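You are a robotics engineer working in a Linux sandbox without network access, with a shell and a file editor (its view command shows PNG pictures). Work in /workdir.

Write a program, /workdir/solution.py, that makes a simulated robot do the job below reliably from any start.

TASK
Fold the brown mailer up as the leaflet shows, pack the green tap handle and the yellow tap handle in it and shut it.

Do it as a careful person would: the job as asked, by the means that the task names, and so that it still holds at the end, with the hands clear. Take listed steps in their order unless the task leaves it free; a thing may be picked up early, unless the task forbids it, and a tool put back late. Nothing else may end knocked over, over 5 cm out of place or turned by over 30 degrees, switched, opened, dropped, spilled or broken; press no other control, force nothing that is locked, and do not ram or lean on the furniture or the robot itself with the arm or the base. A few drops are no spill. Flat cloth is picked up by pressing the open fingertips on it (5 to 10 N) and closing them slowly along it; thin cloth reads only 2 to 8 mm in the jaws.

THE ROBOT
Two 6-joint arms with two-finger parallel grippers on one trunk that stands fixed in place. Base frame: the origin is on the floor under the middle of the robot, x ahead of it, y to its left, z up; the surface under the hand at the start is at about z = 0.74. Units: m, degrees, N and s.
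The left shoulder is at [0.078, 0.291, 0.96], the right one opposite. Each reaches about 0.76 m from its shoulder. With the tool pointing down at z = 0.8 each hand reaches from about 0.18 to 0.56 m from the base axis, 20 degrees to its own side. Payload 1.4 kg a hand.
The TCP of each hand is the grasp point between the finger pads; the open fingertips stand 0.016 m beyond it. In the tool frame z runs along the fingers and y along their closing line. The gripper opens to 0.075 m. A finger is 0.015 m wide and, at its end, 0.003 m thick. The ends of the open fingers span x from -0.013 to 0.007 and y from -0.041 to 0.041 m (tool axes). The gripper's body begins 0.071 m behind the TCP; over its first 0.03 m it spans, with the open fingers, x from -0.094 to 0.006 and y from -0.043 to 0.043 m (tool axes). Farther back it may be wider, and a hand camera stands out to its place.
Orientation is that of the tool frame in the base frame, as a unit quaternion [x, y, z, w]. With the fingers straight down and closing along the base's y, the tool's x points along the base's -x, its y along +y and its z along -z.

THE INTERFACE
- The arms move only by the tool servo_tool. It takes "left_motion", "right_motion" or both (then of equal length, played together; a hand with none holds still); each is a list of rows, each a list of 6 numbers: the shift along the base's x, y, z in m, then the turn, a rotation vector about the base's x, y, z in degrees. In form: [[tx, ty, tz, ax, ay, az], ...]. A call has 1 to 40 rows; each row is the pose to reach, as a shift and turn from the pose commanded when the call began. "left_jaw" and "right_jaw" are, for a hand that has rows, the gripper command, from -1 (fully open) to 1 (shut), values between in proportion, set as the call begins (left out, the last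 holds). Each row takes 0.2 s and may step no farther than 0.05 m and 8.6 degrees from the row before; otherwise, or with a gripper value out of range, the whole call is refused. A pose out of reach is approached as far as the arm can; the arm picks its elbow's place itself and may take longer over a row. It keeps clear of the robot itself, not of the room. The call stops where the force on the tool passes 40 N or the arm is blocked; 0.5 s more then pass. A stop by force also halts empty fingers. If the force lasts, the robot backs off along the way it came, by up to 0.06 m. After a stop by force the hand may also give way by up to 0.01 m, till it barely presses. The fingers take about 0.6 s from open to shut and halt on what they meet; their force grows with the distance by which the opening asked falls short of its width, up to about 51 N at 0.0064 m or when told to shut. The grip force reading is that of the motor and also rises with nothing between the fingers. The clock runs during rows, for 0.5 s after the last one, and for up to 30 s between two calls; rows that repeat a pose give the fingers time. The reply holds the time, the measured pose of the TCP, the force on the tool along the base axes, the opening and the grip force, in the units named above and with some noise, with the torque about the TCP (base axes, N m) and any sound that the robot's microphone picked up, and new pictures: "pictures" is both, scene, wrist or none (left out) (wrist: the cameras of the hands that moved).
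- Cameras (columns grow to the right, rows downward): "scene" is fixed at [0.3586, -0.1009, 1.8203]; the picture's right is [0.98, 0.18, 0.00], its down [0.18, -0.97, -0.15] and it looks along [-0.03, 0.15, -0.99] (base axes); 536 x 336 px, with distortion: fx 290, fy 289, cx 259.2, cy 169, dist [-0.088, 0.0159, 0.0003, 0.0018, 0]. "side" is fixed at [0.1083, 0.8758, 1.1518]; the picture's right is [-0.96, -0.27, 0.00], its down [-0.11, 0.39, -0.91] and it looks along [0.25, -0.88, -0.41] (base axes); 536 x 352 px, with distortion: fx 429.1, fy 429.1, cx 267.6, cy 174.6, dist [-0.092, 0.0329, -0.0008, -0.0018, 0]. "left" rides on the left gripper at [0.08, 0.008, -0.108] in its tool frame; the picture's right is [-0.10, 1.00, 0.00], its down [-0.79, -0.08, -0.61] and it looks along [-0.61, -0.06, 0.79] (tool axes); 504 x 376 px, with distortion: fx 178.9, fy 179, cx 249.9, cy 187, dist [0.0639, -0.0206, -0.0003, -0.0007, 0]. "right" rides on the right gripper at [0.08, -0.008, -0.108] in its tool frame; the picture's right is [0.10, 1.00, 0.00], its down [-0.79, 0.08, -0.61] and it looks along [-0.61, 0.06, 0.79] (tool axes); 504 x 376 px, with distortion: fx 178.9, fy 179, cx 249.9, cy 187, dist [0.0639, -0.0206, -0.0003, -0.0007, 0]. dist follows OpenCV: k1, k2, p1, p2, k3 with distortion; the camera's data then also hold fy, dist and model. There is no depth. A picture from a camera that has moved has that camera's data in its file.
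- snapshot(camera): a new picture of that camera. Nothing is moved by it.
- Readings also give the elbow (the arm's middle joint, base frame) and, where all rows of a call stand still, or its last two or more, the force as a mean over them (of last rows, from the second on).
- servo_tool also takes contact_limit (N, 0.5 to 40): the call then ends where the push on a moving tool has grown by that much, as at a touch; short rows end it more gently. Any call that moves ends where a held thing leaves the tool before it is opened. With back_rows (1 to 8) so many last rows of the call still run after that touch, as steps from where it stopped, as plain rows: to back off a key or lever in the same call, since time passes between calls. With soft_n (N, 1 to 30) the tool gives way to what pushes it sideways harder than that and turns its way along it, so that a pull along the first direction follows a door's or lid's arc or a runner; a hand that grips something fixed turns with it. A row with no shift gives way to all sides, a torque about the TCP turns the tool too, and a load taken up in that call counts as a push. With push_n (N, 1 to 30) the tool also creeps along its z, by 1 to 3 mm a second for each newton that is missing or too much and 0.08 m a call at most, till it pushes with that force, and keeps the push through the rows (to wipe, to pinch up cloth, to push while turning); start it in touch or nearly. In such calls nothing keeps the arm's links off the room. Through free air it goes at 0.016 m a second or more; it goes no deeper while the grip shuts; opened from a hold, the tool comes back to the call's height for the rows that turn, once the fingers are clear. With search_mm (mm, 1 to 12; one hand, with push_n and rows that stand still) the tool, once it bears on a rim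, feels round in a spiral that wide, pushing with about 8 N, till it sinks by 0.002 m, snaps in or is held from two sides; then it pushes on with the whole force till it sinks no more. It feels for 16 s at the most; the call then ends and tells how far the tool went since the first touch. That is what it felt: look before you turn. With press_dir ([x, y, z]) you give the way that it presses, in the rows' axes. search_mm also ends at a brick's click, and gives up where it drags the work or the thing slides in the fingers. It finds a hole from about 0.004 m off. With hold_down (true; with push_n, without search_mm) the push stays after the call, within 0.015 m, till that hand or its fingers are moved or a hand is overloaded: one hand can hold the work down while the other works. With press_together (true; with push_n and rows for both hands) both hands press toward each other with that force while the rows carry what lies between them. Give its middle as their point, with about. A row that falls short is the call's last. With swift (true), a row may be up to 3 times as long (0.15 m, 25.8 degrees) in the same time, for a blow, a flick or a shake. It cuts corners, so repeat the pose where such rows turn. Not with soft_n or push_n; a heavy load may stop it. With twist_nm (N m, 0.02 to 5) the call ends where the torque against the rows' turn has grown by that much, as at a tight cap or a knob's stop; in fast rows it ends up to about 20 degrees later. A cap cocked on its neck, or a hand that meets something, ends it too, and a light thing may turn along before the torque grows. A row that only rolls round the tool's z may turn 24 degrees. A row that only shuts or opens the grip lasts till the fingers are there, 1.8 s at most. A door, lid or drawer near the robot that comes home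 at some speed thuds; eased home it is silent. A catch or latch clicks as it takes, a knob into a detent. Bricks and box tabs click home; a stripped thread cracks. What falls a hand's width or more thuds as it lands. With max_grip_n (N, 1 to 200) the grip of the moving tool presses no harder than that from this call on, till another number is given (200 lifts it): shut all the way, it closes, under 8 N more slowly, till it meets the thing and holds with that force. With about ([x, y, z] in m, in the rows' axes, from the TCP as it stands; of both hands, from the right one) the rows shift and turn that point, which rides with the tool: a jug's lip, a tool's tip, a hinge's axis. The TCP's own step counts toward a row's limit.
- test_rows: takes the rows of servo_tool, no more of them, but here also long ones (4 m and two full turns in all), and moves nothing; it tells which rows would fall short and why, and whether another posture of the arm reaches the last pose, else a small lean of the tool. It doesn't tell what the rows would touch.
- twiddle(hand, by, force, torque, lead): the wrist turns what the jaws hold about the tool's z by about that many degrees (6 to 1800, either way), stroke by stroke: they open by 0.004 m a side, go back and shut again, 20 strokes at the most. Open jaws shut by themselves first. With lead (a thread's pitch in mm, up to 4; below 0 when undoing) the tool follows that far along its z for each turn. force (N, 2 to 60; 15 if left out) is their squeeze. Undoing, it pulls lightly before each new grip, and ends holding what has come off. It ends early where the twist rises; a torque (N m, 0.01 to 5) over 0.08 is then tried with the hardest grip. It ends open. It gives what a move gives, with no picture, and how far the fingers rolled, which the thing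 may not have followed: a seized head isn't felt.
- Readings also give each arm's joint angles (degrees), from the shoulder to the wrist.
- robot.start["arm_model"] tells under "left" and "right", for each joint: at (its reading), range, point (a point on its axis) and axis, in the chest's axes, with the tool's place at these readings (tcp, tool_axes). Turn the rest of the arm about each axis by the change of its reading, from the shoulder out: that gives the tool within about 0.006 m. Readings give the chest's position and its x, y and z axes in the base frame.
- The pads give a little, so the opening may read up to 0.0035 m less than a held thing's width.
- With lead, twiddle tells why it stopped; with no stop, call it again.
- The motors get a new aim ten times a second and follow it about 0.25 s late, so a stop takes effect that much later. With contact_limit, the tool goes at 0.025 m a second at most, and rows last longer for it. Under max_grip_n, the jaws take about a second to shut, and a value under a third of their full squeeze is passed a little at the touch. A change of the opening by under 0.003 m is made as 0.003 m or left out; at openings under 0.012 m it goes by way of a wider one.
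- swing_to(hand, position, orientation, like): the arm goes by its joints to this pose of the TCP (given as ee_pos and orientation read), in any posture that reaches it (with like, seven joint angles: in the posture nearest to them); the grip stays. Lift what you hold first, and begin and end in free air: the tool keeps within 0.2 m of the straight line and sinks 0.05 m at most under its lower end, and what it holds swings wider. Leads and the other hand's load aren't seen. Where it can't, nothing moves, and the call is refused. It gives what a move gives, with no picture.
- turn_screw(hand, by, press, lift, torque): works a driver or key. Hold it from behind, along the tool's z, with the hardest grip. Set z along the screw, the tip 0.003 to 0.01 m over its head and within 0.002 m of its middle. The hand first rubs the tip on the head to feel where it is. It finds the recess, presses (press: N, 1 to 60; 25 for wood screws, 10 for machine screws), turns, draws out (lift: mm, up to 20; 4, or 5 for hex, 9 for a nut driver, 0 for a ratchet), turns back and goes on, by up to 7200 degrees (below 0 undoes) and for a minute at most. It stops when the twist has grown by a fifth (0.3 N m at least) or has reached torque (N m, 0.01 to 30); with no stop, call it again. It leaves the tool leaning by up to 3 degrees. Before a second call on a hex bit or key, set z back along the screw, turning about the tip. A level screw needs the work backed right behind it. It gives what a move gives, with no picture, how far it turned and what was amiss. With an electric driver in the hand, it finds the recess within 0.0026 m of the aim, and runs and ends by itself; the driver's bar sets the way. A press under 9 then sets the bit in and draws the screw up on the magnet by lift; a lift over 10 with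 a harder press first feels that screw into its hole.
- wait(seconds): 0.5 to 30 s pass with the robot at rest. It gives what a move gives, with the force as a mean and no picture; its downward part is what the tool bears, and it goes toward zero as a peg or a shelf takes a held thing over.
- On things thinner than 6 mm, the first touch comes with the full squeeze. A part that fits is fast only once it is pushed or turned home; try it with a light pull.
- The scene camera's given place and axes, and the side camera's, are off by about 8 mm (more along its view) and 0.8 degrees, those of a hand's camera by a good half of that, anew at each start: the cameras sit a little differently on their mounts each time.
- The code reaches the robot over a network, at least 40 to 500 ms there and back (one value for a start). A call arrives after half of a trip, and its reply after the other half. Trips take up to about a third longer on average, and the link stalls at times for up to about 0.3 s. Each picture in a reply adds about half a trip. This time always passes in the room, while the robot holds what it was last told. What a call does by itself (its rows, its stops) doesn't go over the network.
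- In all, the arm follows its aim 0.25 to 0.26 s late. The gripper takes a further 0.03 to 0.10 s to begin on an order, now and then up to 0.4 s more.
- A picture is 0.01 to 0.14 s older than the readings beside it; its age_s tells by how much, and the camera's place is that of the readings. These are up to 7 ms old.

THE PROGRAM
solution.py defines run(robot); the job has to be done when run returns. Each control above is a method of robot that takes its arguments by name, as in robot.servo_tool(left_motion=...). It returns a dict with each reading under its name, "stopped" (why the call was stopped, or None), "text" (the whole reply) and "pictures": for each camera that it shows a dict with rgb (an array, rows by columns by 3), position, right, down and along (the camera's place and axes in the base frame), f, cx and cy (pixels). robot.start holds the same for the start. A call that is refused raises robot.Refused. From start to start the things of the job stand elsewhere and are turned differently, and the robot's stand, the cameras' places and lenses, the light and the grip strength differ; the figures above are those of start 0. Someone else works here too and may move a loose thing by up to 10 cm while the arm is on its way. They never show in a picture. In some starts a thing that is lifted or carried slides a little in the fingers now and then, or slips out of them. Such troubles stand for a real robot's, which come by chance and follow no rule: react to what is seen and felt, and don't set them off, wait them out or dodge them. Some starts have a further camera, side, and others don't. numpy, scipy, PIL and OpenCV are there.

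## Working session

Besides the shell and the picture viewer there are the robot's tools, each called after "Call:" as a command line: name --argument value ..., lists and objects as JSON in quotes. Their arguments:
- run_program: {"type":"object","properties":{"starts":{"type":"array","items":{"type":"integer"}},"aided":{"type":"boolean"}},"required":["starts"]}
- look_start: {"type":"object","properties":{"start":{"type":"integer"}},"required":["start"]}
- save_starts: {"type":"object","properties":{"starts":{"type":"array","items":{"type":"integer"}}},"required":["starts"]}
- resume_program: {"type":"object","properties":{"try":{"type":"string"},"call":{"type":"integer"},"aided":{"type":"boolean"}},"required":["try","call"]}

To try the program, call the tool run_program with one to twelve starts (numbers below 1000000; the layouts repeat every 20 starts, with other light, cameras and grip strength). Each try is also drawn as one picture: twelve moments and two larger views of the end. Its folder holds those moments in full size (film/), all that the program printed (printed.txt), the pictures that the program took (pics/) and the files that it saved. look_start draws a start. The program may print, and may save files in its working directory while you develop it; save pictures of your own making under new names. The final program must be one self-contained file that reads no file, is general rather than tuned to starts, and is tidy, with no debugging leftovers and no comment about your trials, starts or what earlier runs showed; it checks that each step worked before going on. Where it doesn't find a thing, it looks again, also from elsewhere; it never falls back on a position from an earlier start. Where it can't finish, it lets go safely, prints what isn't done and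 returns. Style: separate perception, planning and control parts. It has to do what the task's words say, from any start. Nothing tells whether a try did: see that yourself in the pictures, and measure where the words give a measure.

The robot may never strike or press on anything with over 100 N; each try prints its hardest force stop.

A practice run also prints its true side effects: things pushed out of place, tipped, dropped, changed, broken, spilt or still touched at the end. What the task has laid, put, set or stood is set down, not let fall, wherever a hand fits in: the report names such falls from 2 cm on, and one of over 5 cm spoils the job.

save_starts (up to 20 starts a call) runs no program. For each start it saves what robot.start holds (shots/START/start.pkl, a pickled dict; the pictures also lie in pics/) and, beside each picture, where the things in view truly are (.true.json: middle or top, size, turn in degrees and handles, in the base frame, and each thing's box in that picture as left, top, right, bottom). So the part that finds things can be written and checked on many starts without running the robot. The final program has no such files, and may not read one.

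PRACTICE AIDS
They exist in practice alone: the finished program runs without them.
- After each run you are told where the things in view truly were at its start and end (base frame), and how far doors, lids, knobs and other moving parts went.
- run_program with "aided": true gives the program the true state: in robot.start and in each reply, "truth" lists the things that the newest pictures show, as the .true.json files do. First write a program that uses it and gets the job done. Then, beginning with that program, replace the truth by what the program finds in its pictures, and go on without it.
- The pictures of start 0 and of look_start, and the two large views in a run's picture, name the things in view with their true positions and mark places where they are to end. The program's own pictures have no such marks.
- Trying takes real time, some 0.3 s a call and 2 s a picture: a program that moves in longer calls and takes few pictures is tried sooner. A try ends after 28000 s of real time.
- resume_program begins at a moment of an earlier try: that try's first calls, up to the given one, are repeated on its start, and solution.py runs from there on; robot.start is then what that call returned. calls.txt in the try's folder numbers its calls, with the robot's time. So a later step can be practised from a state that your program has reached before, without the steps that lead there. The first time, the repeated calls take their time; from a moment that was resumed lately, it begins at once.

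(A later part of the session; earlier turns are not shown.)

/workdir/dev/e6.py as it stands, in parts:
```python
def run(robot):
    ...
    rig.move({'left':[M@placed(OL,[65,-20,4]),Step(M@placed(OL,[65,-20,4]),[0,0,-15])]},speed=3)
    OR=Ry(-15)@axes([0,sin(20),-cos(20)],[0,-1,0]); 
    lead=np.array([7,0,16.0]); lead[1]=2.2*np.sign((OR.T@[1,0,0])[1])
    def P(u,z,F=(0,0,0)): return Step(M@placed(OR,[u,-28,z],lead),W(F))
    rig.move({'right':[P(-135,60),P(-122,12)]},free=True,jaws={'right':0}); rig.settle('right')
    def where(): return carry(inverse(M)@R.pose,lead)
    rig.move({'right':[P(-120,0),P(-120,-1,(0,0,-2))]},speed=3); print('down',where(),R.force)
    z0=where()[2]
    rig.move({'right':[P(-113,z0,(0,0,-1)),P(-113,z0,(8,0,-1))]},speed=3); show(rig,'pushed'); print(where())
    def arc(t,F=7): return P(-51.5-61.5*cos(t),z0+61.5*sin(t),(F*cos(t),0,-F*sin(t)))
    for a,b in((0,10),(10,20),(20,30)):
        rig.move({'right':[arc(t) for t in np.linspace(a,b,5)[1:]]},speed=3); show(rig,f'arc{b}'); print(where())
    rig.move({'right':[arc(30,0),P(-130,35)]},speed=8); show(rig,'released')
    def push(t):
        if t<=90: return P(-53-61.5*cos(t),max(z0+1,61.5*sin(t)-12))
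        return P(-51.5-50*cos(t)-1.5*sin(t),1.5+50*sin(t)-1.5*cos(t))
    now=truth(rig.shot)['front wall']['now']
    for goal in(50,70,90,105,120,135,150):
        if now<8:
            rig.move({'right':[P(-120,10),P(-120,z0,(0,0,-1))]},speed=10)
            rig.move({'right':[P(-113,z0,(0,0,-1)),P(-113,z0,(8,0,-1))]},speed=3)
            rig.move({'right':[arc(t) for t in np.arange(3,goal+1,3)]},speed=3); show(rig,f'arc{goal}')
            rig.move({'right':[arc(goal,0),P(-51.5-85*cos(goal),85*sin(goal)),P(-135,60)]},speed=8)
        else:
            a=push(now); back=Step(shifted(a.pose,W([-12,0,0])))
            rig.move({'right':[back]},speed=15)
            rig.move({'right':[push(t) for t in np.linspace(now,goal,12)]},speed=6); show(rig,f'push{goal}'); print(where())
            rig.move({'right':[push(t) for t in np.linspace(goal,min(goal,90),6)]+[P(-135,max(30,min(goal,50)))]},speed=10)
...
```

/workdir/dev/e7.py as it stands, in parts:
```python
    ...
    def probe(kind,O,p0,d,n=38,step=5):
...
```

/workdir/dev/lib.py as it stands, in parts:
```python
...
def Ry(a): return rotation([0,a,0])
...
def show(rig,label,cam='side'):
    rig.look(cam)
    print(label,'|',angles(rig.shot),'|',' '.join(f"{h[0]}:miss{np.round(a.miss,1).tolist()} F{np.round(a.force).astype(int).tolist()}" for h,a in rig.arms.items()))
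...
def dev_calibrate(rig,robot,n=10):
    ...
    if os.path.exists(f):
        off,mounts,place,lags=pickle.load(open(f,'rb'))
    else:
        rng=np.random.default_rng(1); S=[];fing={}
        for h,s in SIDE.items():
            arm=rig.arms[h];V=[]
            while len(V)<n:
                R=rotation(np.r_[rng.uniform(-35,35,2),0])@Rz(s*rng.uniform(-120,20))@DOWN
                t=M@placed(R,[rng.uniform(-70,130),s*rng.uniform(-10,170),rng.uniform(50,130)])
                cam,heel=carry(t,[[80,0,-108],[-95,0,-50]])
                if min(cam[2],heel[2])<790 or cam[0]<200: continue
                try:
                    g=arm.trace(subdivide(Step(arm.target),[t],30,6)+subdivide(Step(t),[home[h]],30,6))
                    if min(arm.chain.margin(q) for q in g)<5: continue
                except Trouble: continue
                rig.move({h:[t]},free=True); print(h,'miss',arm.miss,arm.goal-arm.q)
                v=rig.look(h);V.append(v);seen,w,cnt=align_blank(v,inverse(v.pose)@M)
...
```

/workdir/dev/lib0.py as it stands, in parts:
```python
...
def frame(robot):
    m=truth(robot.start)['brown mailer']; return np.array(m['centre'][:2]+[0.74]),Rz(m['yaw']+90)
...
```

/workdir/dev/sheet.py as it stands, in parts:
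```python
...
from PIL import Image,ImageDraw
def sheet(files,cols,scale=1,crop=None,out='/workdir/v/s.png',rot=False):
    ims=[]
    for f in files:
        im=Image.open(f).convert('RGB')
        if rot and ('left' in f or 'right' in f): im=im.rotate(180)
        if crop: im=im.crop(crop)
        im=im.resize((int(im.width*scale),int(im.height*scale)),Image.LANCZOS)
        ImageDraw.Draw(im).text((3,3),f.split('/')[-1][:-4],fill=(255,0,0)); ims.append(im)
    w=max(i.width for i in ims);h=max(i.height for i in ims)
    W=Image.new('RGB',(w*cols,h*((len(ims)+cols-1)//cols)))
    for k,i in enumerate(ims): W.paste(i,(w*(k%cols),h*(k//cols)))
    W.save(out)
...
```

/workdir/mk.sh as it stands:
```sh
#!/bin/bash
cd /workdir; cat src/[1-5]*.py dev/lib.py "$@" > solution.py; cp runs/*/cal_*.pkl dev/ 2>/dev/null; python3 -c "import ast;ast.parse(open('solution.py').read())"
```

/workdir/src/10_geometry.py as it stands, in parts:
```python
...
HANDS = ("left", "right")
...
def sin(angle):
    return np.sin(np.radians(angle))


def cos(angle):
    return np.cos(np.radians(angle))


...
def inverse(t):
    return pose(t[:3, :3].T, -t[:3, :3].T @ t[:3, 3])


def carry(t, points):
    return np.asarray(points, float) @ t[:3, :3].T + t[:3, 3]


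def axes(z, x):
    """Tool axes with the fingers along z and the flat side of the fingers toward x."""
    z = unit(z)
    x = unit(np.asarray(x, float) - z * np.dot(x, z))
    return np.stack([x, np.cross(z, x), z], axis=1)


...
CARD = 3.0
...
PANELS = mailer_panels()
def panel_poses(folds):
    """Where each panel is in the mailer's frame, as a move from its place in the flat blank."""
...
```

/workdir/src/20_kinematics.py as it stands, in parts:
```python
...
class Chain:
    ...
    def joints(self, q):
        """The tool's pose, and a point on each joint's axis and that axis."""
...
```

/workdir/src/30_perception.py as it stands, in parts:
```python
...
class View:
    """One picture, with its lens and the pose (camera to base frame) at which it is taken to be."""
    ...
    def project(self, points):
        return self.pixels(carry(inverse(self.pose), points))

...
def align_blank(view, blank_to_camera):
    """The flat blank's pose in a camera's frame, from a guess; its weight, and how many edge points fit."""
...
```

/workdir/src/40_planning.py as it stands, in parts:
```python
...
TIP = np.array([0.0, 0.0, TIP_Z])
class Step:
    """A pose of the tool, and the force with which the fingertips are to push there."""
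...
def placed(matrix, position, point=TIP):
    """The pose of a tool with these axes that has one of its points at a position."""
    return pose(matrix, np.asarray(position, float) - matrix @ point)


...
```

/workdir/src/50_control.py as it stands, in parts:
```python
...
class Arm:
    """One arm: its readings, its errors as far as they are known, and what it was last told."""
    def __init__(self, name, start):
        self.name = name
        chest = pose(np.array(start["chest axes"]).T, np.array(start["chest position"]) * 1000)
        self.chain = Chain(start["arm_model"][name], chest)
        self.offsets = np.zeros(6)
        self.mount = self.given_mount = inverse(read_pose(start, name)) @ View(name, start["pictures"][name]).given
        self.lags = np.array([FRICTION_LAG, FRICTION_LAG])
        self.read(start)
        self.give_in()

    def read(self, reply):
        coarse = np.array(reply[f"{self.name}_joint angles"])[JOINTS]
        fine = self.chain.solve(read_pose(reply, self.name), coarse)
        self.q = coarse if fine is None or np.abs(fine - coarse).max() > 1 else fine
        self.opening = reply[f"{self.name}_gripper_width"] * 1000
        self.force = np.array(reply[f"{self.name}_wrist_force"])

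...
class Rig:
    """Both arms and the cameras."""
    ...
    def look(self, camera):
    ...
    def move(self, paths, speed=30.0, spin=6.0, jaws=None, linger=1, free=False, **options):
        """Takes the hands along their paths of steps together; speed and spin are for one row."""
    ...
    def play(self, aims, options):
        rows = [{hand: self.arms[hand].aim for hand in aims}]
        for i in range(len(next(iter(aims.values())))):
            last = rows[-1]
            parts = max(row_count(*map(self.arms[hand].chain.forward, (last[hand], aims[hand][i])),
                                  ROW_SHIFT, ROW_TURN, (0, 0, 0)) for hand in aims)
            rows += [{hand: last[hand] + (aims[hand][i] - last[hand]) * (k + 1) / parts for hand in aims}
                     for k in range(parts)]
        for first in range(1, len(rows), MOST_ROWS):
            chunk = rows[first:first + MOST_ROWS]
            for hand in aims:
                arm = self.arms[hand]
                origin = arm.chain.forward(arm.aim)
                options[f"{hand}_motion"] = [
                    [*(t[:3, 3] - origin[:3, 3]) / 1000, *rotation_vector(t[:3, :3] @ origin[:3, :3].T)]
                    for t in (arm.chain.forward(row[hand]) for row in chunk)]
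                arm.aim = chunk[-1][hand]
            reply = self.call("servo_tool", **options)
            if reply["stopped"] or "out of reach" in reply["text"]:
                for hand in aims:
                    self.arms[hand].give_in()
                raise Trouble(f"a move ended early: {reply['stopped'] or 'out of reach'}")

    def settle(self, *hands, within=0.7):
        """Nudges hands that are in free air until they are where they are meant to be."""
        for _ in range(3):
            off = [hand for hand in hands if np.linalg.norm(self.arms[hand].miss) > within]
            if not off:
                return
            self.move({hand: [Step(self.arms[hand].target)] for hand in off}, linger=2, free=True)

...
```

```bash
cd /workdir; cat >> src/20_kinematics.py <<'EOF'
def box_points(low, high, spacing=10.0):
    """Points on the faces of a box."""
    ticks = [np.linspace(a, b, max(2, int(round((b - a) / spacing)) + 1)) for a, b in zip(low, high)]
    grid = np.stack(np.meshgrid(*ticks), axis=-1).reshape(-1, 3)
    return grid[((grid == low) | (grid == high)).any(axis=1)]


def finger_points(opening):
    """Points on both fingers, in the tool's frame."""
    profile = np.array([(16, -4, 2.3), (0, -19, 4.9), (-10, -29, 6.8), (-30, -50, 14), (-40, -68, 18.5),
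                        (-50, -94, 23), (-58, -94, 24)])
    points = []
    for z in np.r_[np.arange(16, -10, -3.0), np.arange(-10, -59, -6.0)]:
        heel, thick = (np.interp(-z, -profile[:, 0], profile[:, k]) for k in (1, 2))
        for x in np.linspace(heel, 7, int((7 - heel) / (3 if z > -10 else 7)) + 2):
            points += [(x, s * (opening / 2 + t), z) for s in (1, -1) for t in (0, thick)]
    return np.array(points)


def hand_points(opening):
    """Points on the gripper with its motors and camera, in the tool's frame."""
    angles, heights = np.meshgrid(np.arange(0, 360, 20), np.arange(-190, -85, 10))
    motors = np.stack([-44 + 30 * cos(angles), 30 * sin(angles), heights], axis=-1).reshape(-1, 3)
    return np.vstack([finger_points(opening), box_points((-94, -43, -88), (6, 43, -58)), motors,
                      box_points((-10, -12, -122), (70, 12, -106)), box_points((68, -20, -122), (94, 20, -95))])


EOF
cat > dev/base.py <<'EOF'
import pickle,glob,re,sys
exec(''.join(open(f).read() for f in sorted(glob.glob('/workdir/src/[1-5]*.py')))+open('/workdir/dev/lib.py').read())
def load(st): return pickle.load(open(f'/workdir/shots/{st}/start.pkl','rb'))
EOF
cat > dev/a6.py <<'EOF'
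from base import *
from scipy.spatial import cKDTree
s=load(3);A={h:Arm(h,s) for h in HANDS};log=pickle.load(open('/workdir/runs/016_start3/probe.pkl','rb'))
def boxd(p,lo,hi): return np.linalg.norm(np.maximum(np.maximum(lo-p,p-hi),0),axis=-1)
P=[];O=[]
for kind,Q,ql,ol,orr,text in log:
    m=re.search(r"\(row (\d+): ([^;]*); short by ([\d.]+)",text)
    if not m or int(m[1])<2: continue
    q=Q[int(m[1])-1];T,J,_=A['right'].chain.joints(q);d=np.array([1,0,0] if kind=='plat' else [0,-1,0])*float(m[3])*1000
    H=hand_points(orr);pts=carry(T,H)+d;J=J+d
    if kind=='plat': P.append((pts,J,H,m[2]))
    else:
        TL,JL,_=A['left'].chain.joints(ql);HL=hand_points(ol);dd,i=cKDTree(carry(TL,HL)).query(pts);k=dd.argmin()
        O.append((round(dd[k]),H[k].round().tolist(),HL[i[k]].round().tolist(),np.linalg.norm(J[3:5,None]-JL[None,3:5],axis=2).min().round(),m[2][-14:],round(ol)))
print(len(P),len(O))
for x in P[:40]:
    pts,J,H,w=x;d=boxd(pts,np.array([-100,-400,830]),np.array([130,400,900]));k=d.argmin();print(round(d[k]),H[k].round(),pts[k].round(),J[3].round(),J[4].round(),w[-10:])
for o in sorted(O)[::3]:print(o)
EOF
cd dev; python3 a6.py
```

```text
110 83
10 [ 94. -20. -95.] [ 108. -246.  910.] [ 184. -301. 1084.] [ 247. -302. 1029.] bot's body
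16 [  6.  43. -58.] [ 136. -131.  915.] [ 180. -177. 1089.] [ 225. -129. 1037.] bot's body
13 [ -29.   26. -190.] [143. 103. 903.] [194. 145. 956.] [189. 130. 873.] bot's body
0 [ 68. -20. -95.] [ 97. -66. 893.] [ 184. -108. 1050.] [216. -55. 994.] bot's body
31 [-94.  43. -88.] [161. 137. 860.] [ 225.  151. 1016.] [231. 168. 934.] bot's body
0 [  94.   20. -122.] [ 129. -236.  894.] [ 177. -141. 1042.] [210. -95. 981.] bot's body
0 [  70.   12. -122.] [ 130. -347.  893.] [ 108. -296. 1066.] [ 180. -291. 1022.] bot's body
40 [-24.  43. -88.] [ 169. -110.  822.] [219. -17. 944.] [221. -15. 860.] bot's body
40 [  94.  -20. -122.] [170. -48. 853.] [ 263.  -65. 1029.] [297. -24. 965.] bot's body
18 [ -59.   26. -180.] [ 147. -148.  906.] [ 159. -175.  973.] [ 200. -118.  927.] bot's body
0 [-94.  43. -58.] [130.  99. 879.] [ 219.  112. 1047.] [228. 136. 967.] bot's body
0 [  94.   10. -122.] [ 125. -126.  888.] [ 200.  -68. 1041.] [231. -13. 985.] bot's body
19 [-68.  18. -40.] [ 146. -190.  910.] [ 225. -239. 1081.] [ 248. -231. 1001.] bot's body
30 [ 7. -2. 16.] [160.  17. 863.] [311. -85. 994.] [332. -67. 915.] bot's body
0 [-68.  18. -40.] [123.  35. 875.] [  84. -110. 1012.] [ 91. -29. 990.] bot's body
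25 [ -49.   30. -150.] [154.  86. 907.] [ 173.   79. 1008.] [186. 123. 938.] bot's body
0 [-84.  21. -46.] [ 125. -178.  888.] [ 147. -216. 1083.] [ 180. -182. 1014.] bot's body
30 [-94.  43. -88.] [160.  -0. 849.] [ 221.   15. 1008.] [232.  38. 929.] bot's body
15 [-94.  43. -58.] [145.  -2. 864.] [ 202.  -63. 1035.] [224. -24. 964.] bot's body
6 [-94.  43. -58.] [ 136. -133.  878.] [ 209. -175. 1048.] [ 236. -152.  971.] bot's body
2 [  6.  43. -58.] [132.  90. 897.] [ 189.  130. 1081.] [ 196.  157. 1002.] bot's body
30 [-94.  43. -88.] [160. 122. 848.] [ 188.  130. 1019.] [194. 152. 939.] bot's body
13 [-34.  43. -58.] [140.   3. 908.] [ 188.  -40. 1077.] [ 214.   17. 1021.] bot's body
0 [  50.  -12. -106.] [ 101. -105.  898.] [ 140. -186. 1036.] [ 183. -122. 1004.] bot's body
31 [-94.  43. -88.] [161.  30. 853.] [ 219.   78. 1009.] [221.  81. 925.] bot's body
14 [ -4.  43. -58.] [ 137. -163.  911.] [ 217.  -82. 1069.] [220. -77. 986.] bot's body
9 [ -49.   30. -140.] [139.  86. 903.] [ 137.   55. 1012.] [149. 115. 955.] bot's body
12 [ 94.  20. -95.] [ 139. -247.  908.] [ 160.  -95. 1030.] [175. -63. 954.] bot's body
40 [  94.  -20. -122.] [170.  49. 847.] [309.  73. 991.] [316.  83. 908.] bot's body
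0 [  68.  -20. -122.] [ 129. -293.  898.] [ 176. -341. 1042.] [ 238. -364.  990.] bot's body
0 [  50.  -12. -106.] [123. -75. 895.] [ 210.  -93. 1029.] [239. -50. 963.] bot's body
24 [  94.   20. -122.] [ 154. -107.  857.] [ 239.  -51. 1006.] [273.  -1. 948.] bot's body
0 [-48.  13. -28.] [127. -58. 893.] [  76.  -88. 1094.] [  78.  -38. 1028.] bot's body
16 [-57.  16. -34.] [ 146. -195.  905.] [ 205. -215. 1099.] [ 230. -200. 1021.] bot's body
28 [-94.  43. -88.] [158.  54. 863.] [ 201.   64. 1031.] [212.  95. 954.] bot's body
12 [-94.  43. -88.] [ 142. -145.  897.] [ 142. -244. 1022.] [ 199. -202.  976.] bot's body
0 [  50.  -12. -122.] [ 129. -107.  880.] [ 233. -102.  992.] [251. -80. 913.] bot's body
35 [ 7. -2. 16.] [165. -34. 842.] [ 312.  -88. 1029.] [330. -72. 949.] bot's body
23 [ 94. -10. -95.] [149. -80. 912.] [ 274.  -56. 1038.] [313. -10. 980.] bot's body
22 [-68.  18. -40.] [148. -50. 914.] [ 231.  -50. 1092.] [ 243.  -32. 1011.] bot's body
(0, [-54.0, 56.0, -40.0], [-6.0, 37.0, -52.0], np.float64(101.0), ' the other arm', 75)
(1, [-94.0, -5.0, -88.0], [40.0, -12.0, -106.0], np.float64(155.0), ' the other arm', 0)
(1, [-84.0, -14.0, -88.0], [-14.0, -43.0, -88.0], np.float64(85.0), ' the other arm', 0)
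(1, [-72.0, -10.0, -90.0], [-94.0, -37.0, -52.0], np.float64(137.0), ' the other arm', 75)
(1, [-61.0, 38.0, -40.0], [-64.0, 33.0, -58.0], np.float64(103.0), ' the other arm', 75)
(1, [-48.0, 0.0, -28.0], [-12.0, -4.0, 7.0], np.float64(142.0), ' the other arm', 0)
(1, [-38.0, 38.0, -34.0], [-12.0, -41.0, 7.0], np.float64(138.0), ' the other arm', 75)
(1, [0.0, 38.0, -22.0], [-20.0, 61.0, -52.0], np.float64(107.0), ' the other arm', 75)
(2, [-94.0, -33.0, -58.0], [-74.0, 0.0, -110.0], np.float64(94.0), ' the other arm', 0)
(2, [-94.0, 33.0, -58.0], [-34.0, -43.0, -88.0], np.float64(103.0), ' the other arm', 0)
(2, [-81.0, 23.0, -52.0], [-24.0, -43.0, -68.0], np.float64(105.0), ' the other arm', 0)
(2, [-54.0, 61.0, -52.0], [-74.0, 24.0, -58.0], np.float64(103.0), ' the other arm', 75)
(2, [-4.0, 14.0, -88.0], [-94.0, -61.0, -58.0], np.float64(103.0), ' the other arm', 75)
(3, [-94.0, 43.0, -78.0], [-49.0, -30.0, -140.0], np.float64(93.0), ' the other arm', 0)
(5, [-94.0, -14.0, -78.0], [6.0, -43.0, -58.0], np.float64(117.0), ' the other arm', 0)
(5, [-59.0, 26.0, -150.0], [-94.0, 61.0, -58.0], np.float64(118.0), ' the other arm', 75)
(9, [-94.0, 33.0, -88.0], [6.0, -43.0, -68.0], np.float64(91.0), ' the other arm', 0)
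(11, [-94.0, 43.0, -58.0], [-94.0, -43.0, -88.0], np.float64(92.0), ' the other arm', 0)
(17, [-74.0, 43.0, -58.0], [-94.0, -43.0, -78.0], np.float64(94.0), ' the other arm', 0)
(20, [-14.0, 43.0, -68.0], [6.0, -43.0, -58.0], np.float64(94.0), ' the other arm', 0)
(22, [-94.0, -43.0, -68.0], [6.0, -43.0, -88.0], np.float64(113.0), ' the other arm', 0)
(29, [-29.0, 26.0, -140.0], [-94.0, 37.0, -52.0], np.float64(104.0), ' the other arm', 75)
(31, [-49.0, 30.0, -190.0], [85.0, -20.0, -122.0], np.float64(123.0), ' the other arm', 0)
(34, [-94.0, 43.0, -58.0], [-18.0, -5.0, 1.0], np.float64(128.0), ' the other arm', 0)
(40, [-59.0, 26.0, -180.0], [6.0, -43.0, -88.0], np.float64(109.0), ' the other arm', 0)
(47, [-72.0, 10.0, -170.0], [-94.0, -61.0, -52.0], np.float64(173.0), ' the other arm', 75)
(51, [-72.0, 10.0, -150.0], [94.0, -20.0, -95.0], np.float64(192.0), ' the other arm', 0)
(65, [-39.0, 30.0, -170.0], [-94.0, -61.0, -58.0], np.float64(156.0), ' the other arm', 75)
```

```bash
cd /workdir/dev; cat >> a6.py <<'EOF'
print('----')
def sd(p,x):
    a=np.stack([p[:,0]-x[0],np.maximum(x[1]-p[:,2],p[:,2]-x[2])],1)
    return np.linalg.norm(np.maximum(a,0),axis=1)+np.minimum(a.max(1),0)
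f=lambda x:np.array([sd(p[0],x).min()-x[3] for p in P])
r=least_squares(f,[150,820,880,10],loss='soft_l1');print(r.x,np.sort(r.fun).round())
for p,e in zip(P,r.fun):
    if abs(e)>5:k=sd(p[0],r.x).argmin();print(round(e),p[2][k].round(),p[0][k].round(),p[1][4].round())
EOF
python3 a6.py | sed -n '/----/,$p'
```

```text
----
[220.71 485.71 916.28 -58.11] [-25. -13. -12. -10.  -9.  -9.  -9.  -9.  -8.  -8.  -8.  -8.  -7.  -6.  -6.  -6.  -6.  -5.  -5.  -5.  -5.  -5.  -5.  -4.  -4.  -4.  -4.  -3.  -3.  -3.  -2.  -2.  -2.  -2.  -2.  -2.  -2.  -2.  -1.
  -1.  -1.  -1.  -1.  -1.  -1.  -1.  -1.  -1.  -0.  -0.   0.   0.   0.   0.   0.   0.   0.   0.   0.   1.   1.   1.   1.   1.   1.   1.   1.   1.   1.   1.   1.   1.   1.   1.   1.   1.   1.   1.
   1.   1.   1.   1.   1.   2.   2.   2.   2.   2.   2.   2.   2.   2.   2.   2.   2.   2.   2.   2.   2.   2.   2.   2.   5.   6.   7.   8.  14.  15.  16.  31.]
31 [  6. -43. -58.] [ 190. -296.  889.] [ 247. -302. 1029.]
5 [  6.  43. -88.] [168.  11. 850.] [189. 130. 873.]
8 [  94.  -20. -122.] [170. -48. 853.] [297. -24. 965.]
-8 [  6.  43. -58.] [148. -37. 851.] [ 91. -29. 990.]
7 [  94.  -20. -122.] [170.  49. 847.] [316.  83. 908.]
14 [ 94. -20. -95.] [ 121. -266.  872.] [ 238. -364.  990.]
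-8 [  94.   20. -113.] [ 154. -104.  849.] [273.  -1. 948.]
-9 [ 68.  20. -95.] [116. -76. 850.] [251. -80. 913.]
-9 [  94.   20. -113.] [ 150. -154.  850.] [227. -22. 954.]
-6 [  6. -43. -58.] [ 157. -103.  849.] [ 261. -124.  953.]
-9 [  6.  43. -88.] [ 153. -111.  845.] [178. -12. 923.]
-10 [  94.   20. -122.] [ 153. -364.  783.] [ 245. -341.  929.]
-12 [  94.   20. -122.] [ 150. -165.  773.] [189. -90. 937.]
-5 [-94.  43. -58.] [158. -54. 841.] [272. -24. 911.]
-9 [ 94.  20. -95.] [ 154. -274.  829.] [ 312. -217.  920.]
-8 [  94.   20. -122.] [ 155. -286.  848.] [ 300. -224.  940.]
6 [  94.   10. -122.] [ 168. -101.  862.] [ 267. -143. 1001.]
-8 [ 7.  2. 16.] [ 155. -161.  776.] [ 315. -190.  897.]
-7 [-54.  43. -58.] [156. -18. 851.] [220.  -0. 962.]
-6 [-44.  43. -58.] [ 157. -205.  847.] [ 274. -258.  891.]
-25 [ 7. -2. 16.] [ 138. -206.  758.] [ 317. -228.  852.]
16 [ 7. -2. 16.] [ 179. -225.  779.] [ 292. -312.  924.]
15 [  7.  11. -22.] [ 178. -192.  868.] [ 263. -199. 1016.]
-6 [  6.  43. -88.] [157. -81. 834.] [186.  23. 905.]
-6 [  6.  43. -58.] [ 157. -155.  815.] [244. -55. 884.]
-13 [ 7. -2. 16.] [149.  11. 773.] [300. -80. 867.]
-5 [-94.  43. -88.] [157. 100. 801.] [182. 151. 895.]
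```

```bash
cd /workdir; python3 - <<'EOF'
import json,glob,numpy as np
names=set()
for st in range(20):
    d={}
    for f in glob.glob(f'shots/{st}/pics/*.true.json'):
        T=json.load(open(f)); T=T if isinstance(T,list) else T.get('things',T)
        d.update({t['name']:t for t in T})
    names|=set(d)
print(names)
EOF
cat > dev/top.py <<'EOF'
from base import *
ims=[]
for st in range(20):
    v=View('scene',load(st)['pictures']['scene'])
    xs,ys=np.meshgrid(np.arange(950,0,-3.5),np.arange(600,-650,-3.5),indexing='ij')
    uv=v.project(np.stack([xs,ys,0*xs+740],-1)).astype(np.float32)
    im=cv2.remap(np.uint8(v.rgb),uv[...,0],uv[...,1],cv2.INTER_LINEAR)
    for x in range(100,900,100):
        r=int((950-x)/3.5);im[r,::4]=(255,0,0);cv2.putText(im,str(x),(2,r-1),0,0.3,(255,255,0))
    cv2.putText(im,str(st),(320,20),0,0.6,(0,255,255),2);ims.append(im)
cv2.imwrite('/workdir/v/s.png',np.vstack([np.hstack(ims[i:i+4]) for i in range(0,20,4)])[...,::-1])
EOF
cd dev; python3 top.py
```

```text
{'brown mailer right outer wall', 'brown mailer back wall', 'green tap handle', 'brown mailer lid', 'brown mailer front wall', 'brown mailer left front ear', 'brown mailer left back ear', 'brown mailer left inner wall', 'brown mailer inside', 'brown mailer tuck flap', 'brown mailer left lid wing', 'brown mailer', 'brown mailer right wall top', 'brown mailer right lid wing', 'brown mailer right inner wall', 'brown mailer left outer wall', 'brown mailer right front ear', 'brown mailer right back ear', 'yellow tap handle', 'brown mailer left wall top'}
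```

View /workdir/v/s.png

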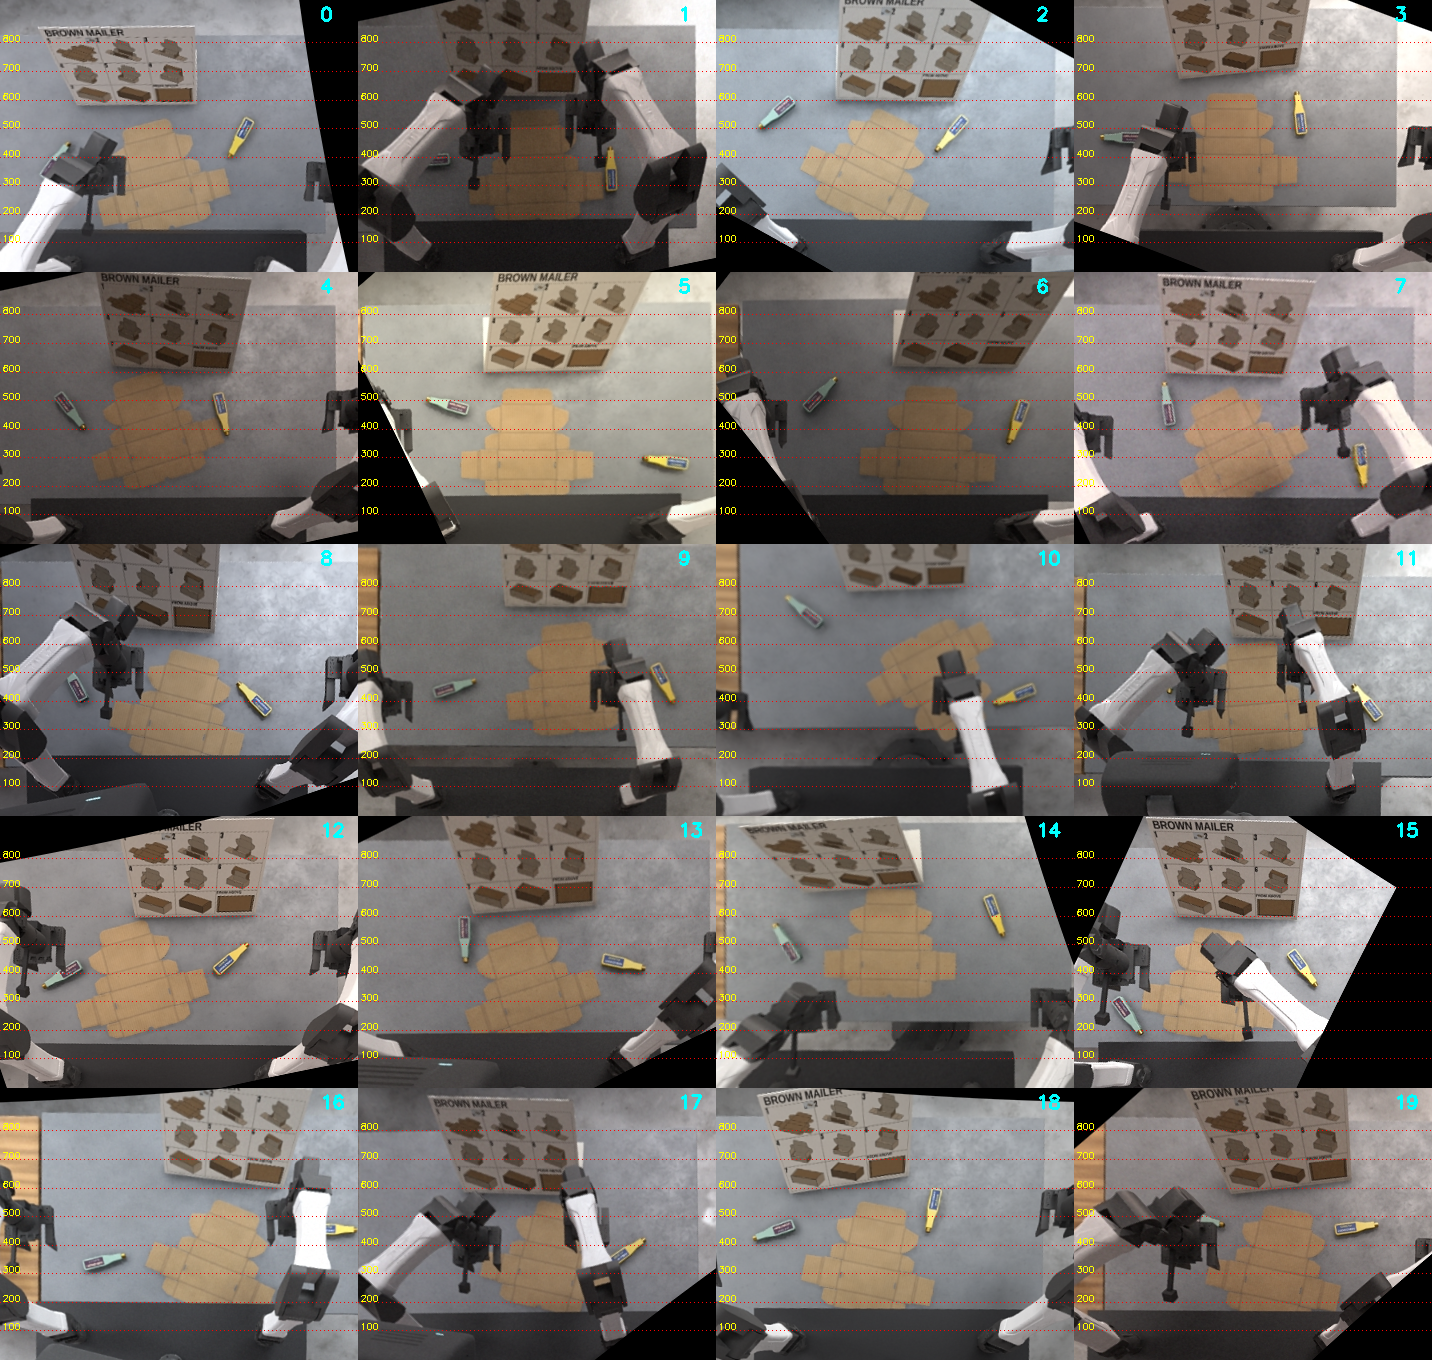

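```bash
cd /workdir; sed -i 's/rng.uniform(-70,130),s\*rng/rng.uniform(250,450)-M[0,3],s*rng/' dev/lib.py; sed -i 's/\[65,-20/[55,-20/g' dev/e6.py; ./mk.sh dev/e6.py
```

```text
(no output)
```

Call:
run_program --starts '[14]' --aided true

```text
start 14: the program crashed; ended at 225 s after 97 calls; force stops 0; side effects: handle box is still touched; handle box back is still touched; picture: runs/017_start14/film.png
truly, at the start (base frame, m): brown mailer middle [0.44, -0.005, 0.741], turned -91.0 degrees; green tap handle middle [0.519, 0.356, 0.749], turned -148.0 degrees; brown mailer inside top [0.444, -0.005, 0.743], turned -91.0 degrees; yellow tap handle middle [0.611, -0.375, 0.749], turned 21.0 degrees; brown mailer left front ear middle [0.361, 0.119, 0.741], turned to -0.0 degrees (shut 90.0, open 0.0); brown mailer front wall middle [0.358, -0.003, 0.741], turned to 0.0 degrees (shut 90.0, open 0.0); brown mailer left outer wall middle [0.442, 0.129, 0.741], turned to -0.0 degrees (shut 90.0, open 0.0); brown mailer left wall top middle [0.443, 0.163, 0.741], turned to -0.0 degrees (shut 90.0, open 0.0); brown mailer left inner wall middle [0.443, 0.196, 0.741], turned to -0.0 degrees (shut 90.0, open 0.0); brown mailer left back ear middle [0.522, 0.116, 0.741], turned to 0.0 degrees (shut 90.0, open 0.0); brown mailer back wall middle [0.522, -0.006, 0.741], turned to -0.0 degrees (shut 90.0, open 0.0); brown mailer right front ear middle [0.357, -0.126, 0.741], turned to -0.0 degrees (shut 90.0, open 0.0); brown mailer right outer wall middle [0.437, -0.139, 0.741], turned to -0.0 degrees (shut 90.0, open 0.0); brown mailer left lid wing middle [0.604, 0.107, 0.741], turned to 0.0 degrees (shut 90.0, open 0.0); brown mailer right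 wall top middle [0.437, -0.173, 0.741], turned to -0.0 degrees (shut 90.0, open 0.0); brown mailer lid middle [0.602, -0.008, 0.741], turned to -0.0 degrees (shut 90.0, open 0.0)
truly, at the end (base frame, m): brown mailer middle [0.44, -0.005, 0.741], turned -91.0 degrees; green tap handle middle [0.519, 0.356, 0.749], turned -148.0 degrees; brown mailer inside top [0.444, -0.005, 0.743], turned -91.0 degrees; yellow tap handle middle [0.611, -0.375, 0.749], turned 21.0 degrees; brown mailer back wall middle [0.523, -0.007, 0.741], turned to -0.0 degrees (shut 90.0, open 0.0); brown mailer front wall middle [0.359, -0.004, 0.742], turned to -0.0 degrees (shut 90.0, open 0.0); brown mailer lid middle [0.603, -0.008, 0.741], turned to 0.1 degrees (shut 90.0, open 0.0); brown mailer right front ear middle [0.358, -0.126, 0.741], turned to 0.0 degrees (shut 90.0, open 0.0); brown mailer right back ear middle [0.519, -0.129, 0.742], turned to 0.1 degrees (shut 90.0, open 0.0); brown mailer right outer wall middle [0.438, -0.139, 0.741], turned to 0.0 degrees (shut 90.0, open 0.0); brown mailer left back ear middle [0.523, 0.116, 0.742], turned to 0.1 degrees (shut 90.0, open 0.0); brown mailer right lid wing middle [0.601, -0.122, 0.742], turned to 0.1 degrees (shut 90.0, open 0.0); brown mailer right wall top middle [0.438, -0.173, 0.742], turned to -0.0 degrees (shut 90.0, open 0.0); brown mailer left outer wall middle [0.443, 0.129, 0.742], turned to 0.0 degrees (shut 90.0, open 0.0); brown mailer left lid wing middle [0.605, 0.106, 0.742], turned to 0.1 degrees (shut 90.0, open 0.0); brown mailer left front ear middle [0.362, 0.119, 0.742], turned to -0.0 degrees (shut 90.0, open 0.0)
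truly, parts that move: brown mailer left front ear turns from 90 (shut) to 0 (open) degrees: -0 at the start, -0 to -0 on the way, -0 at the end; brown mailer front wall turns from 90 (shut) to 0 (open) degrees: 0 at the start, 0 to 0 on the way, -0 at the end; brown mailer left outer wall turns from 90 (shut) to 0 (open) degrees: -0 at the start, -0 to -0 on the way, 0 at the end; brown mailer left wall top turns from 90 (shut) to 0 (open) degrees: -0 at the start, -0 to -0 on the way, -0 at the end; brown mailer left inner wall turns from 90 (shut) to 0 (open) degrees: -0 at the start, -0 to -0 on the way, -0 at the end; brown mailer left back ear turns from 90 (shut) to 0 (open) degrees: 0 at the start, 0 to 0.1 on the way, 0.1 at the end; brown mailer back wall turns from 90 (shut) to 0 (open) degrees: -0 at the start, -0 to -0 on the way, -0 at the end; brown mailer right front ear turns from 90 (shut) to 0 (open) degrees: -0 at the start, -0 to -0 on the way, 0 at the end
 3.82]
down [-120.19  -27.4     0.55] [-0.7  1.1  4.6]
pushed |  M=[440.0, -5.0, 741.0],-1.0,t0 | l:miss[2.0, 0.3, 1.8] F[-3, 2, 18] r:miss[-35.3, -7.9, -18.7] F[0, 2, 0]
[-77.92 -19.3   19.29]
arc10 |  M=[440.0, -5.0, 741.0],-1.0,t0 | l:miss[2.1, 0.3, 1.8] F[-2, 3, 18] r:miss[-27.5, -4.7, -12.5] F[1, 1, 0]
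[-84.68 -22.66  23.8 ]
arc20 |  M=[440.0, -5.0, 741.0],-1.0,t0 | l:miss[2.1, 0.3, 1.8] F[-2, 2, 18] r:miss[-23.5, -1.6, -8.3] F[0, 2, 0]
[-85.81 -25.92  30.03]
arc30 |  M=[440.0, -5.0, 741.0],-1.0,t0 | l:miss[2.1, 0.4, 1.8] F[-2, 3, 19] r:miss[-17.4, 3.7, -2.0] F[0, 0, -2]
[-87.27 -31.33  33.44]
released |  M=[440.0, -5.0, 741.0],-1.0,t0 | l:miss[2.1, 0.5, 1.7] F[-2, 2, 18] r:miss[0.4, -0.6, 0.2] F[1, 2, -1]
arc50 |  M=[440.0, -5.0, 741.0],-1.0,t0 | l:miss[2.1, 0.6, 1.7] F[-2, 2, 18] r:miss[-6.5, 9.3, 7.7] F[0, 0, -1]
  released |  M=[440.0, -5.0, 741.0],-1.0,t0 | l:miss[2.1, 0.6, 1.7] F[-3, 1, 18] r:miss[0.3, -0.1, 0.1] F[1, 0, 0]
arc70 |  M=[440.0, -5.0, 741.0],-1.0,t0 | l:miss[2.1, 0.8, 1.7] F[-3, 2, 18] r:miss[7.5, 13.8, 17.2] F[0, 0, 1]
  released |  M=[440.0, -5.0, 741.0],-1.0,t0 | l:miss[2.1, 0.8, 1.7] F[-3, 3, 17] r:miss[0.2, 0.7, -0.2] F[-1, -1, 0]
arc90 |  M=[440.0, -5.0, 741.0],-1.0,t0 | l:miss[2.1, 1.0, 1.7] F[-3, 2, 18] r:miss[22.3, 16.5, 25.0] F[0, 0, 0]
  released |  M=[440.0, -5.0, 741.0],-1.0,t0 | l:miss[2.1, 1.1, 1.7] F[-4, 2, 18] r:miss[-0.2, 0.0, 1.4] F[0, 0, 0]
arc105 |  M=[440.0, -5.0, 741.0],-1.0,t0 | l:miss[2.1, 1.2, 1.7] F[-3, 4, 17] r:miss[30.6, 17.5, 29.0] F[0, 0, 0]
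  released |  M=[440.0, -5.0, 741.0],-1.0,t0 | l:miss[2.1, 1.2, 1.7] F[-2, 3, 18] r:miss[-0.9, 0.0, -0.1] F[0, -1, 0]
arc120 |  M=[440.0, -5.0, 741.0],-1.0,t0 | l:miss[2.0, 1.4, 1.7] F[-3, 2, 18] r:miss[38.8, 16.1, 30.9] F[0, -1, 0]
Traceback (most recent call last):
  File "solution.py", line 734, in run
    rig.move({'right':[arc(goal,0),P(-51.5-85*cos(goal),85*sin(goal)),P(-135,60)]},speed=8)
    ~~~~~~~~^^^^^^^^^^^^^^^^^^^^^^^^^^^^^^^^^^^^^^^^^^^^^^^^^^^^^^^^^^^^^^^^^^^^^^^^^^^^^^^
  File "solution.py", line 610, in move
    self.play(aims, options)
    ~~~~~~~~~^^^^^^^^^^^^^^^
  File "solution.py", line 638, in play
    raise Trouble(f"a move ended early: {reply['stopped'] or 'out of reach'}")
<run_path>.Trouble: a move ended early: out of reach
```

```bash
cd /workdir; python3 - <<'EOF'
s=open('dev/e6.py').read()
s=s.replace("""    rig.move({'right':[P(-113,z0,(0,0,-1)),P(-113,z0,(8,0,-1))]},speed=3); show(rig,'pushed'); print(where())
""","""    rig.move({'right':[P(-112,z0,(3,0,-4))]},speed=3); print('slid',where(),R.force)
    rig.move({'right':[P(-112,z0,(8,0,-4))]},speed=3); show(rig,'pushed'); print(where())
    if where()[0]>-105: return
""")
s=s.replace("[P(-113,z0,(0,0,-1)),P(-113,z0,(8,0,-1))]","[P(-112,z0,(3,0,-4)),P(-112,z0,(8,0,-4))]").replace("P(-120,z0,(0,0,-1))","P(-120,z0,(0,0,-3))")
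open('dev/e6.py','w').write(s)
s=open('src/50_control.py').read()
s=s.replace("""            if reply["stopped"] or "out of reach" in reply["text"]:
""","""            if reply["stopped"] or "out of reach" in reply["text"]:
                print([l for l in reply["text"].split("\\n") if "reach" in l])
""")
open('src/50_control.py','w').write(s)
EOF
./mk.sh dev/e6.py; head -c 2500 runs/017_start14/printed.txt
```

```text
left miss [-0.92  0.94 -0.84] [-0.07  0.22 -0.07  0.31 -0.16 -0.24]
left miss [ 3.27 -0.16  1.12] [-0.14 -0.07 -0.07 -0.44  0.39  0.38]
left miss [ 0.52 -1.43  2.39] [ 0.27 -0.05 -0.41  0.33  0.3  -0.19]
left miss [ 0.24 -1.71  2.13] [-0.05 -0.3  -0.02 -0.13 -0.53  0.14]
left miss [-1.66  0.2   0.05] [ 0.21  0.11 -0.17  0.57  0.23  0.56]
left miss [ 3.65 -0.75  3.5 ] [-0.32 -0.17 -0.17 -0.55 -0.66 -0.19]
left miss [ 1.08 -2.04  1.47] [ 0.23 -0.14  0.13 -0.6   0.07  0.08]
left miss [-0.98  0.13  3.7 ] [ 0.01  0.01 -0.8   1.01 -0.12 -0.14]
left miss [1.58 1.2  3.45] [-0.15 -0.51 -0.1   0.27  0.17 -0.39]
left miss [-1.96  0.45  0.36] [-0.01  0.02  0.09  0.35 -0.25  0.44]
left lags [[0.59 1.38 0.78 1.63 1.16 1.32]
 [0.51 1.65 1.58 1.07 1.36 1.37]] fingers [ 3.74 -3.59 -0.51]
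right miss [1.27 3.78 3.45] [ 0.33 -0.32  0.03 -0.84  0.17 -0.08]
right miss [ 1.49 -1.54  1.08] [-0.23  0.1  -0.5   0.69  0.26  0.02]
right miss [-3.75  0.54 -0.92] [ 0.04  0.24  0.32  0.21 -0.64  0.28]
right miss [4.48 3.23 5.16] [-0.06 -0.48 -0.63 -0.06  0.69 -0.33]
right miss [0.19 2.16 1.01] [ 0.02  0.05 -0.03 -0.11 -0.78 -0.05]
right miss [0.49 1.44 4.01] [ 0.15 -0.76  0.23 -0.15  0.08 -0.16]
right miss [1.6  1.51 4.14] [-0.06 -0.25 -0.42  0.14 -0.2   0.49]
right miss [-0.73 -0.97 -0.05] [-0.08  0.06  0.01  0.25 -0.03  0.03]
right miss [ 0.59 -0.12 -0.64] [-0.11 -0.04  0.18 -0.33 -0.06 -0.31]
right miss [-1.7  -1.46 -2.04] [ 0.01  0.37 -0.28  0.64  0.06  0.07]
right lags [[0.55 1.47 0.91 1.23 1.33 1.24]
 [0.52 1.75 1.47 1.05 1.23 1.24]] fingers [-2.86  5.95  5.73]
{'left': array([ 0.37, -0.24,  1.03,  1.12,  0.5 ,  2.54]), 'right': array([-0.78,  0.32,  0.71,  1.68, -0.13, -0.51])} [1.09 0.79 0.78 0.68 0.53 1.05 0.55 0.46 0.74 1.26 1.11 0.88 0.78 1.04 0.85 0.68 0.67 1.01 1.66 0.52] place [-10.46  -3.05   0.  ] -0.3273283066292051
left [ 3.21 -3.58 -1.49]
right [-2.96  7.13  3.82]
down [-120.19  -27.4     0.55] [-0.7  1.1  4.6]
pushed |  M=[440.0, -5.0, 741.0],-1.0,t0 | l:miss[2.0, 0.3, 1.8] F[-3, 2, 18] r:miss[-35.3, -7.9, -18.7] F[0, 2, 0]
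[-77.92 -19.3   19.29]
arc10 |  M=[440.0, -5.0, 741.0],-1.0,t0 | l:miss[2.1, 0.3, 1.8] F[-2, 3, 18] r:miss[-27.5, -4.7, -12.5] F[1, 1, 0]
[-84.68 -22.66  23.8 ]
arc20 |  M=[440.0, -5.0, 741.0],-1.0,t0 | l:miss[2.1, 0.3, 1.8] F[-2, 2, 18] r:miss[-23.5, -1.6, -8.3] F[0, 2, 0]
[-85.81 -25.92  30.03]
arc30 |  M=[440.0, -5.0, 741.0],-1.0,t0 | l:miss[2.1, 0.4, 1.8] F[-2, 3, 19] r:miss[-17.4, 3.7, -2.0] F[0, 0, -2]
[-87.27 -31.33  33.44]
released |  M=[4
```

Call:
run_program --starts '[14]' --aided true

```text
start 14: the program ran to its end; ended at 30 s after 14 calls; force stops 0; side effects: handle box is still touched; handle box back is still touched; picture: runs/018_start14/film.png
truly, at the start (base frame, m): brown mailer middle [0.44, -0.005, 0.741], turned -91.0 degrees; green tap handle middle [0.519, 0.356, 0.749], turned -148.0 degrees; brown mailer inside top [0.444, -0.005, 0.743], turned -91.0 degrees; yellow tap handle middle [0.611, -0.375, 0.749], turned 21.0 degrees; brown mailer left front ear middle [0.361, 0.119, 0.741], turned to -0.0 degrees (shut 90.0, open 0.0); brown mailer front wall middle [0.358, -0.003, 0.741], turned to 0.0 degrees (shut 90.0, open 0.0); brown mailer left outer wall middle [0.442, 0.129, 0.741], turned to -0.0 degrees (shut 90.0, open 0.0); brown mailer left wall top middle [0.443, 0.163, 0.741], turned to -0.0 degrees (shut 90.0, open 0.0); brown mailer left inner wall middle [0.443, 0.196, 0.741], turned to -0.0 degrees (shut 90.0, open 0.0); brown mailer left back ear middle [0.522, 0.116, 0.741], turned to 0.0 degrees (shut 90.0, open 0.0); brown mailer back wall middle [0.522, -0.006, 0.741], turned to -0.0 degrees (shut 90.0, open 0.0); brown mailer right front ear middle [0.357, -0.126, 0.741], turned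 to -0.0 degrees (shut 90.0, open 0.0); brown mailer right outer wall middle [0.437, -0.139, 0.741], turned to -0.0 degrees (shut 90.0, open 0.0); brown mailer left lid wing middle [0.604, 0.107, 0.741], turned to 0.0 degrees (shut 90.0, open 0.0); brown mailer right wall top middle [0.437, -0.173, 0.741], turned to -0.0 degrees (shut 90.0, open 0.0); brown mailer lid middle [0.602, -0.008, 0.741], turned to -0.0 degrees (shut 90.0, open 0.0)
truly, at the end (base frame, m): brown mailer middle [0.44, -0.005, 0.741], turned -91.0 degrees; green tap handle middle [0.519, 0.356, 0.749], turned -148.0 degrees; brown mailer inside top [0.444, -0.005, 0.743], turned -91.0 degrees; yellow tap handle middle [0.611, -0.375, 0.749], turned 21.0 degrees; brown mailer back wall middle [0.522, -0.006, 0.741], turned to -0.0 degrees (shut 90.0, open 0.0); brown mailer front wall middle [0.358, -0.003, 0.742], turned to -0.0 degrees (shut 90.0, open 0.0); brown mailer right front ear middle [0.357, -0.126, 0.742], turned to 0.0 degrees (shut 90.0, open 0.0); brown mailer lid middle [0.602, -0.008, 0.741], turned to 0.0 degrees (shut 90.0, open 0.0); brown mailer right back ear middle [0.518, -0.129, 0.742], turned to 0.1 degrees (shut 90.0, open 0.0); brown mailer left back ear middle [0.523, 0.116, 0.742], turned to 0.1 degrees (shut 90.0, open 0.0); brown mailer right outer wall middle [0.438, -0.139, 0.741], turned to 0.0 degrees (shut 90.0, open 0.0); brown mailer right lid wing middle [0.6, -0.122, 0.742], turned to 0.1 degrees (shut 90.0, open 0.0); brown mailer left front ear middle [0.362, 0.119, 0.742], turned to -0.0 degrees (shut 90.0, open 0.0); brown mailer left outer wall middle [0.442, 0.129, 0.741], turned to 0.0 degrees (shut 90.0, open 0.0); brown mailer left lid wing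 middle [0.604, 0.106, 0.742], turned to 0.1 degrees (shut 90.0, open 0.0); brown mailer right wall top middle [0.437, -0.173, 0.742], turned to -0.0 degrees (shut 90.0, open 0.0)
truly, parts that move: brown mailer left front ear turns from 90 (shut) to 0 (open) degrees: -0 at the start, -0 to -0 on the way, -0 at the end; brown mailer front wall turns from 90 (shut) to 0 (open) degrees: 0 at the start, 0 to 0 on the way, -0 at the end; brown mailer left outer wall turns from 90 (shut) to 0 (open) degrees: -0 at the start, -0 to -0 on the way, 0 at the end; brown mailer left wall top turns from 90 (shut) to 0 (open) degrees: -0 at the start, -0 to -0 on the way, -0 at the end; brown mailer left inner wall turns from 90 (shut) to 0 (open) degrees: -0 at the start, -0 to -0 on the way, -0 at the end; brown mailer left back ear turns from 90 (shut) to 0 (open) degrees: 0 at the start, 0 to 0.1 on the way, 0.1 at the end; brown mailer back wall turns from 90 (shut) to 0 (open) degrees: -0 at the start, -0 to -0 on the way, -0 at the end; brown mailer right front ear turns from 90 (shut) to 0 (open) degrees: -0 at the start, -0 to -0 on the way, 0 at the end
down [-121.35  -28.6     0.59] [-1.3  0.3  3.1]
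slid [-119.56  -29.67    0.51] [-4.9  0.8  6.7]
pushed |  M=[440.0, -5.0, 741.0],-1.0,t0 | l:miss[2.5, 0.6, 1.7] F[0, 0, 18] r:miss[-30.5, 0.9, -11.9] F[-1, -2, 1]
[-81.57 -28.23  12.63]
```

```bash
cd /workdir; cat >> dev/lib.py <<'EOF'
def overlay(v,M,name,folds={},scale=2):
    im=cv2.resize(np.uint8(v.rgb[...,::-1]),None,fx=scale,fy=scale,interpolation=cv2.INTER_CUBIC)
    for k,t in panel_poses(folds).items():
        c=np.array([[*p[:2],CARD] for p in PANELS[k][3]]);c=np.vstack([c,c[:1]])
        pts=np.vstack([np.linspace(a,b,max(2,int(np.linalg.norm(a-b)/3))) for a,b in zip(c,c[1:])])
        w=carry(M@t,pts);w=w[carry(inverse(v.pose),w)[:,2]>20]
        for p in (v.project(w)+0.5)*scale-0.5: cv2.circle(im,(int(round(p[0])),int(round(p[1]))),0,(255,255,0))
    cv2.imwrite(name+'.png',im)
def seen_tip(rig,h,M,pt=TIP,name=None):
    v=rig.look(h);seen,w,n=align_blank(v,inverse(v.pose)@M)
    if name: overlay(v,M,name)
    return carry(inverse(seen)@inverse(rig.arms[h].mount),pt),carry(inverse(M)@rig.arms[h].pose,pt),n
EOF
cat > dev/e8.py <<'EOF'
def run(robot):
    t0=time.time(); rig=Rig(robot); M=dev_calibrate(rig,robot)
    L,R=rig.arms['left'],rig.arms['right']
    def W(F): return M[:3,:3]@np.array(F,float)
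    OR=Ry(-15)@axes([0,sin(20),-cos(20)],[0,-1,0]); 
    lead=np.array([7,0,16.0]); lead[1]=2.2*np.sign((OR.T@[1,0,0])[1])
    def P(u,z,F=(0,0,0)): return Step(M@placed(OR,[u,-28,z],lead),W(F))
    rig.move({'right':[P(-135,60)]},free=True,jaws={'right':0})
    for u in(-135,-125,-120,-116,-112,-100):
        rig.move({'right':[P(u,12)]},free=True,speed=8); rig.settle('right')
        print('hover',seen_tip(rig,'right',M,lead))
        rig.move({'right':[P(u,2),P(u,0,(0,0,-3))]},speed=3); print('down',seen_tip(rig,'right',M,lead,f'd{-u}'),R.force)
        rig.move({'right':[P(u,2),P(u,12)]},speed=4)
EOF
./mk.sh dev/e8.py
```

```text
(no output)
```

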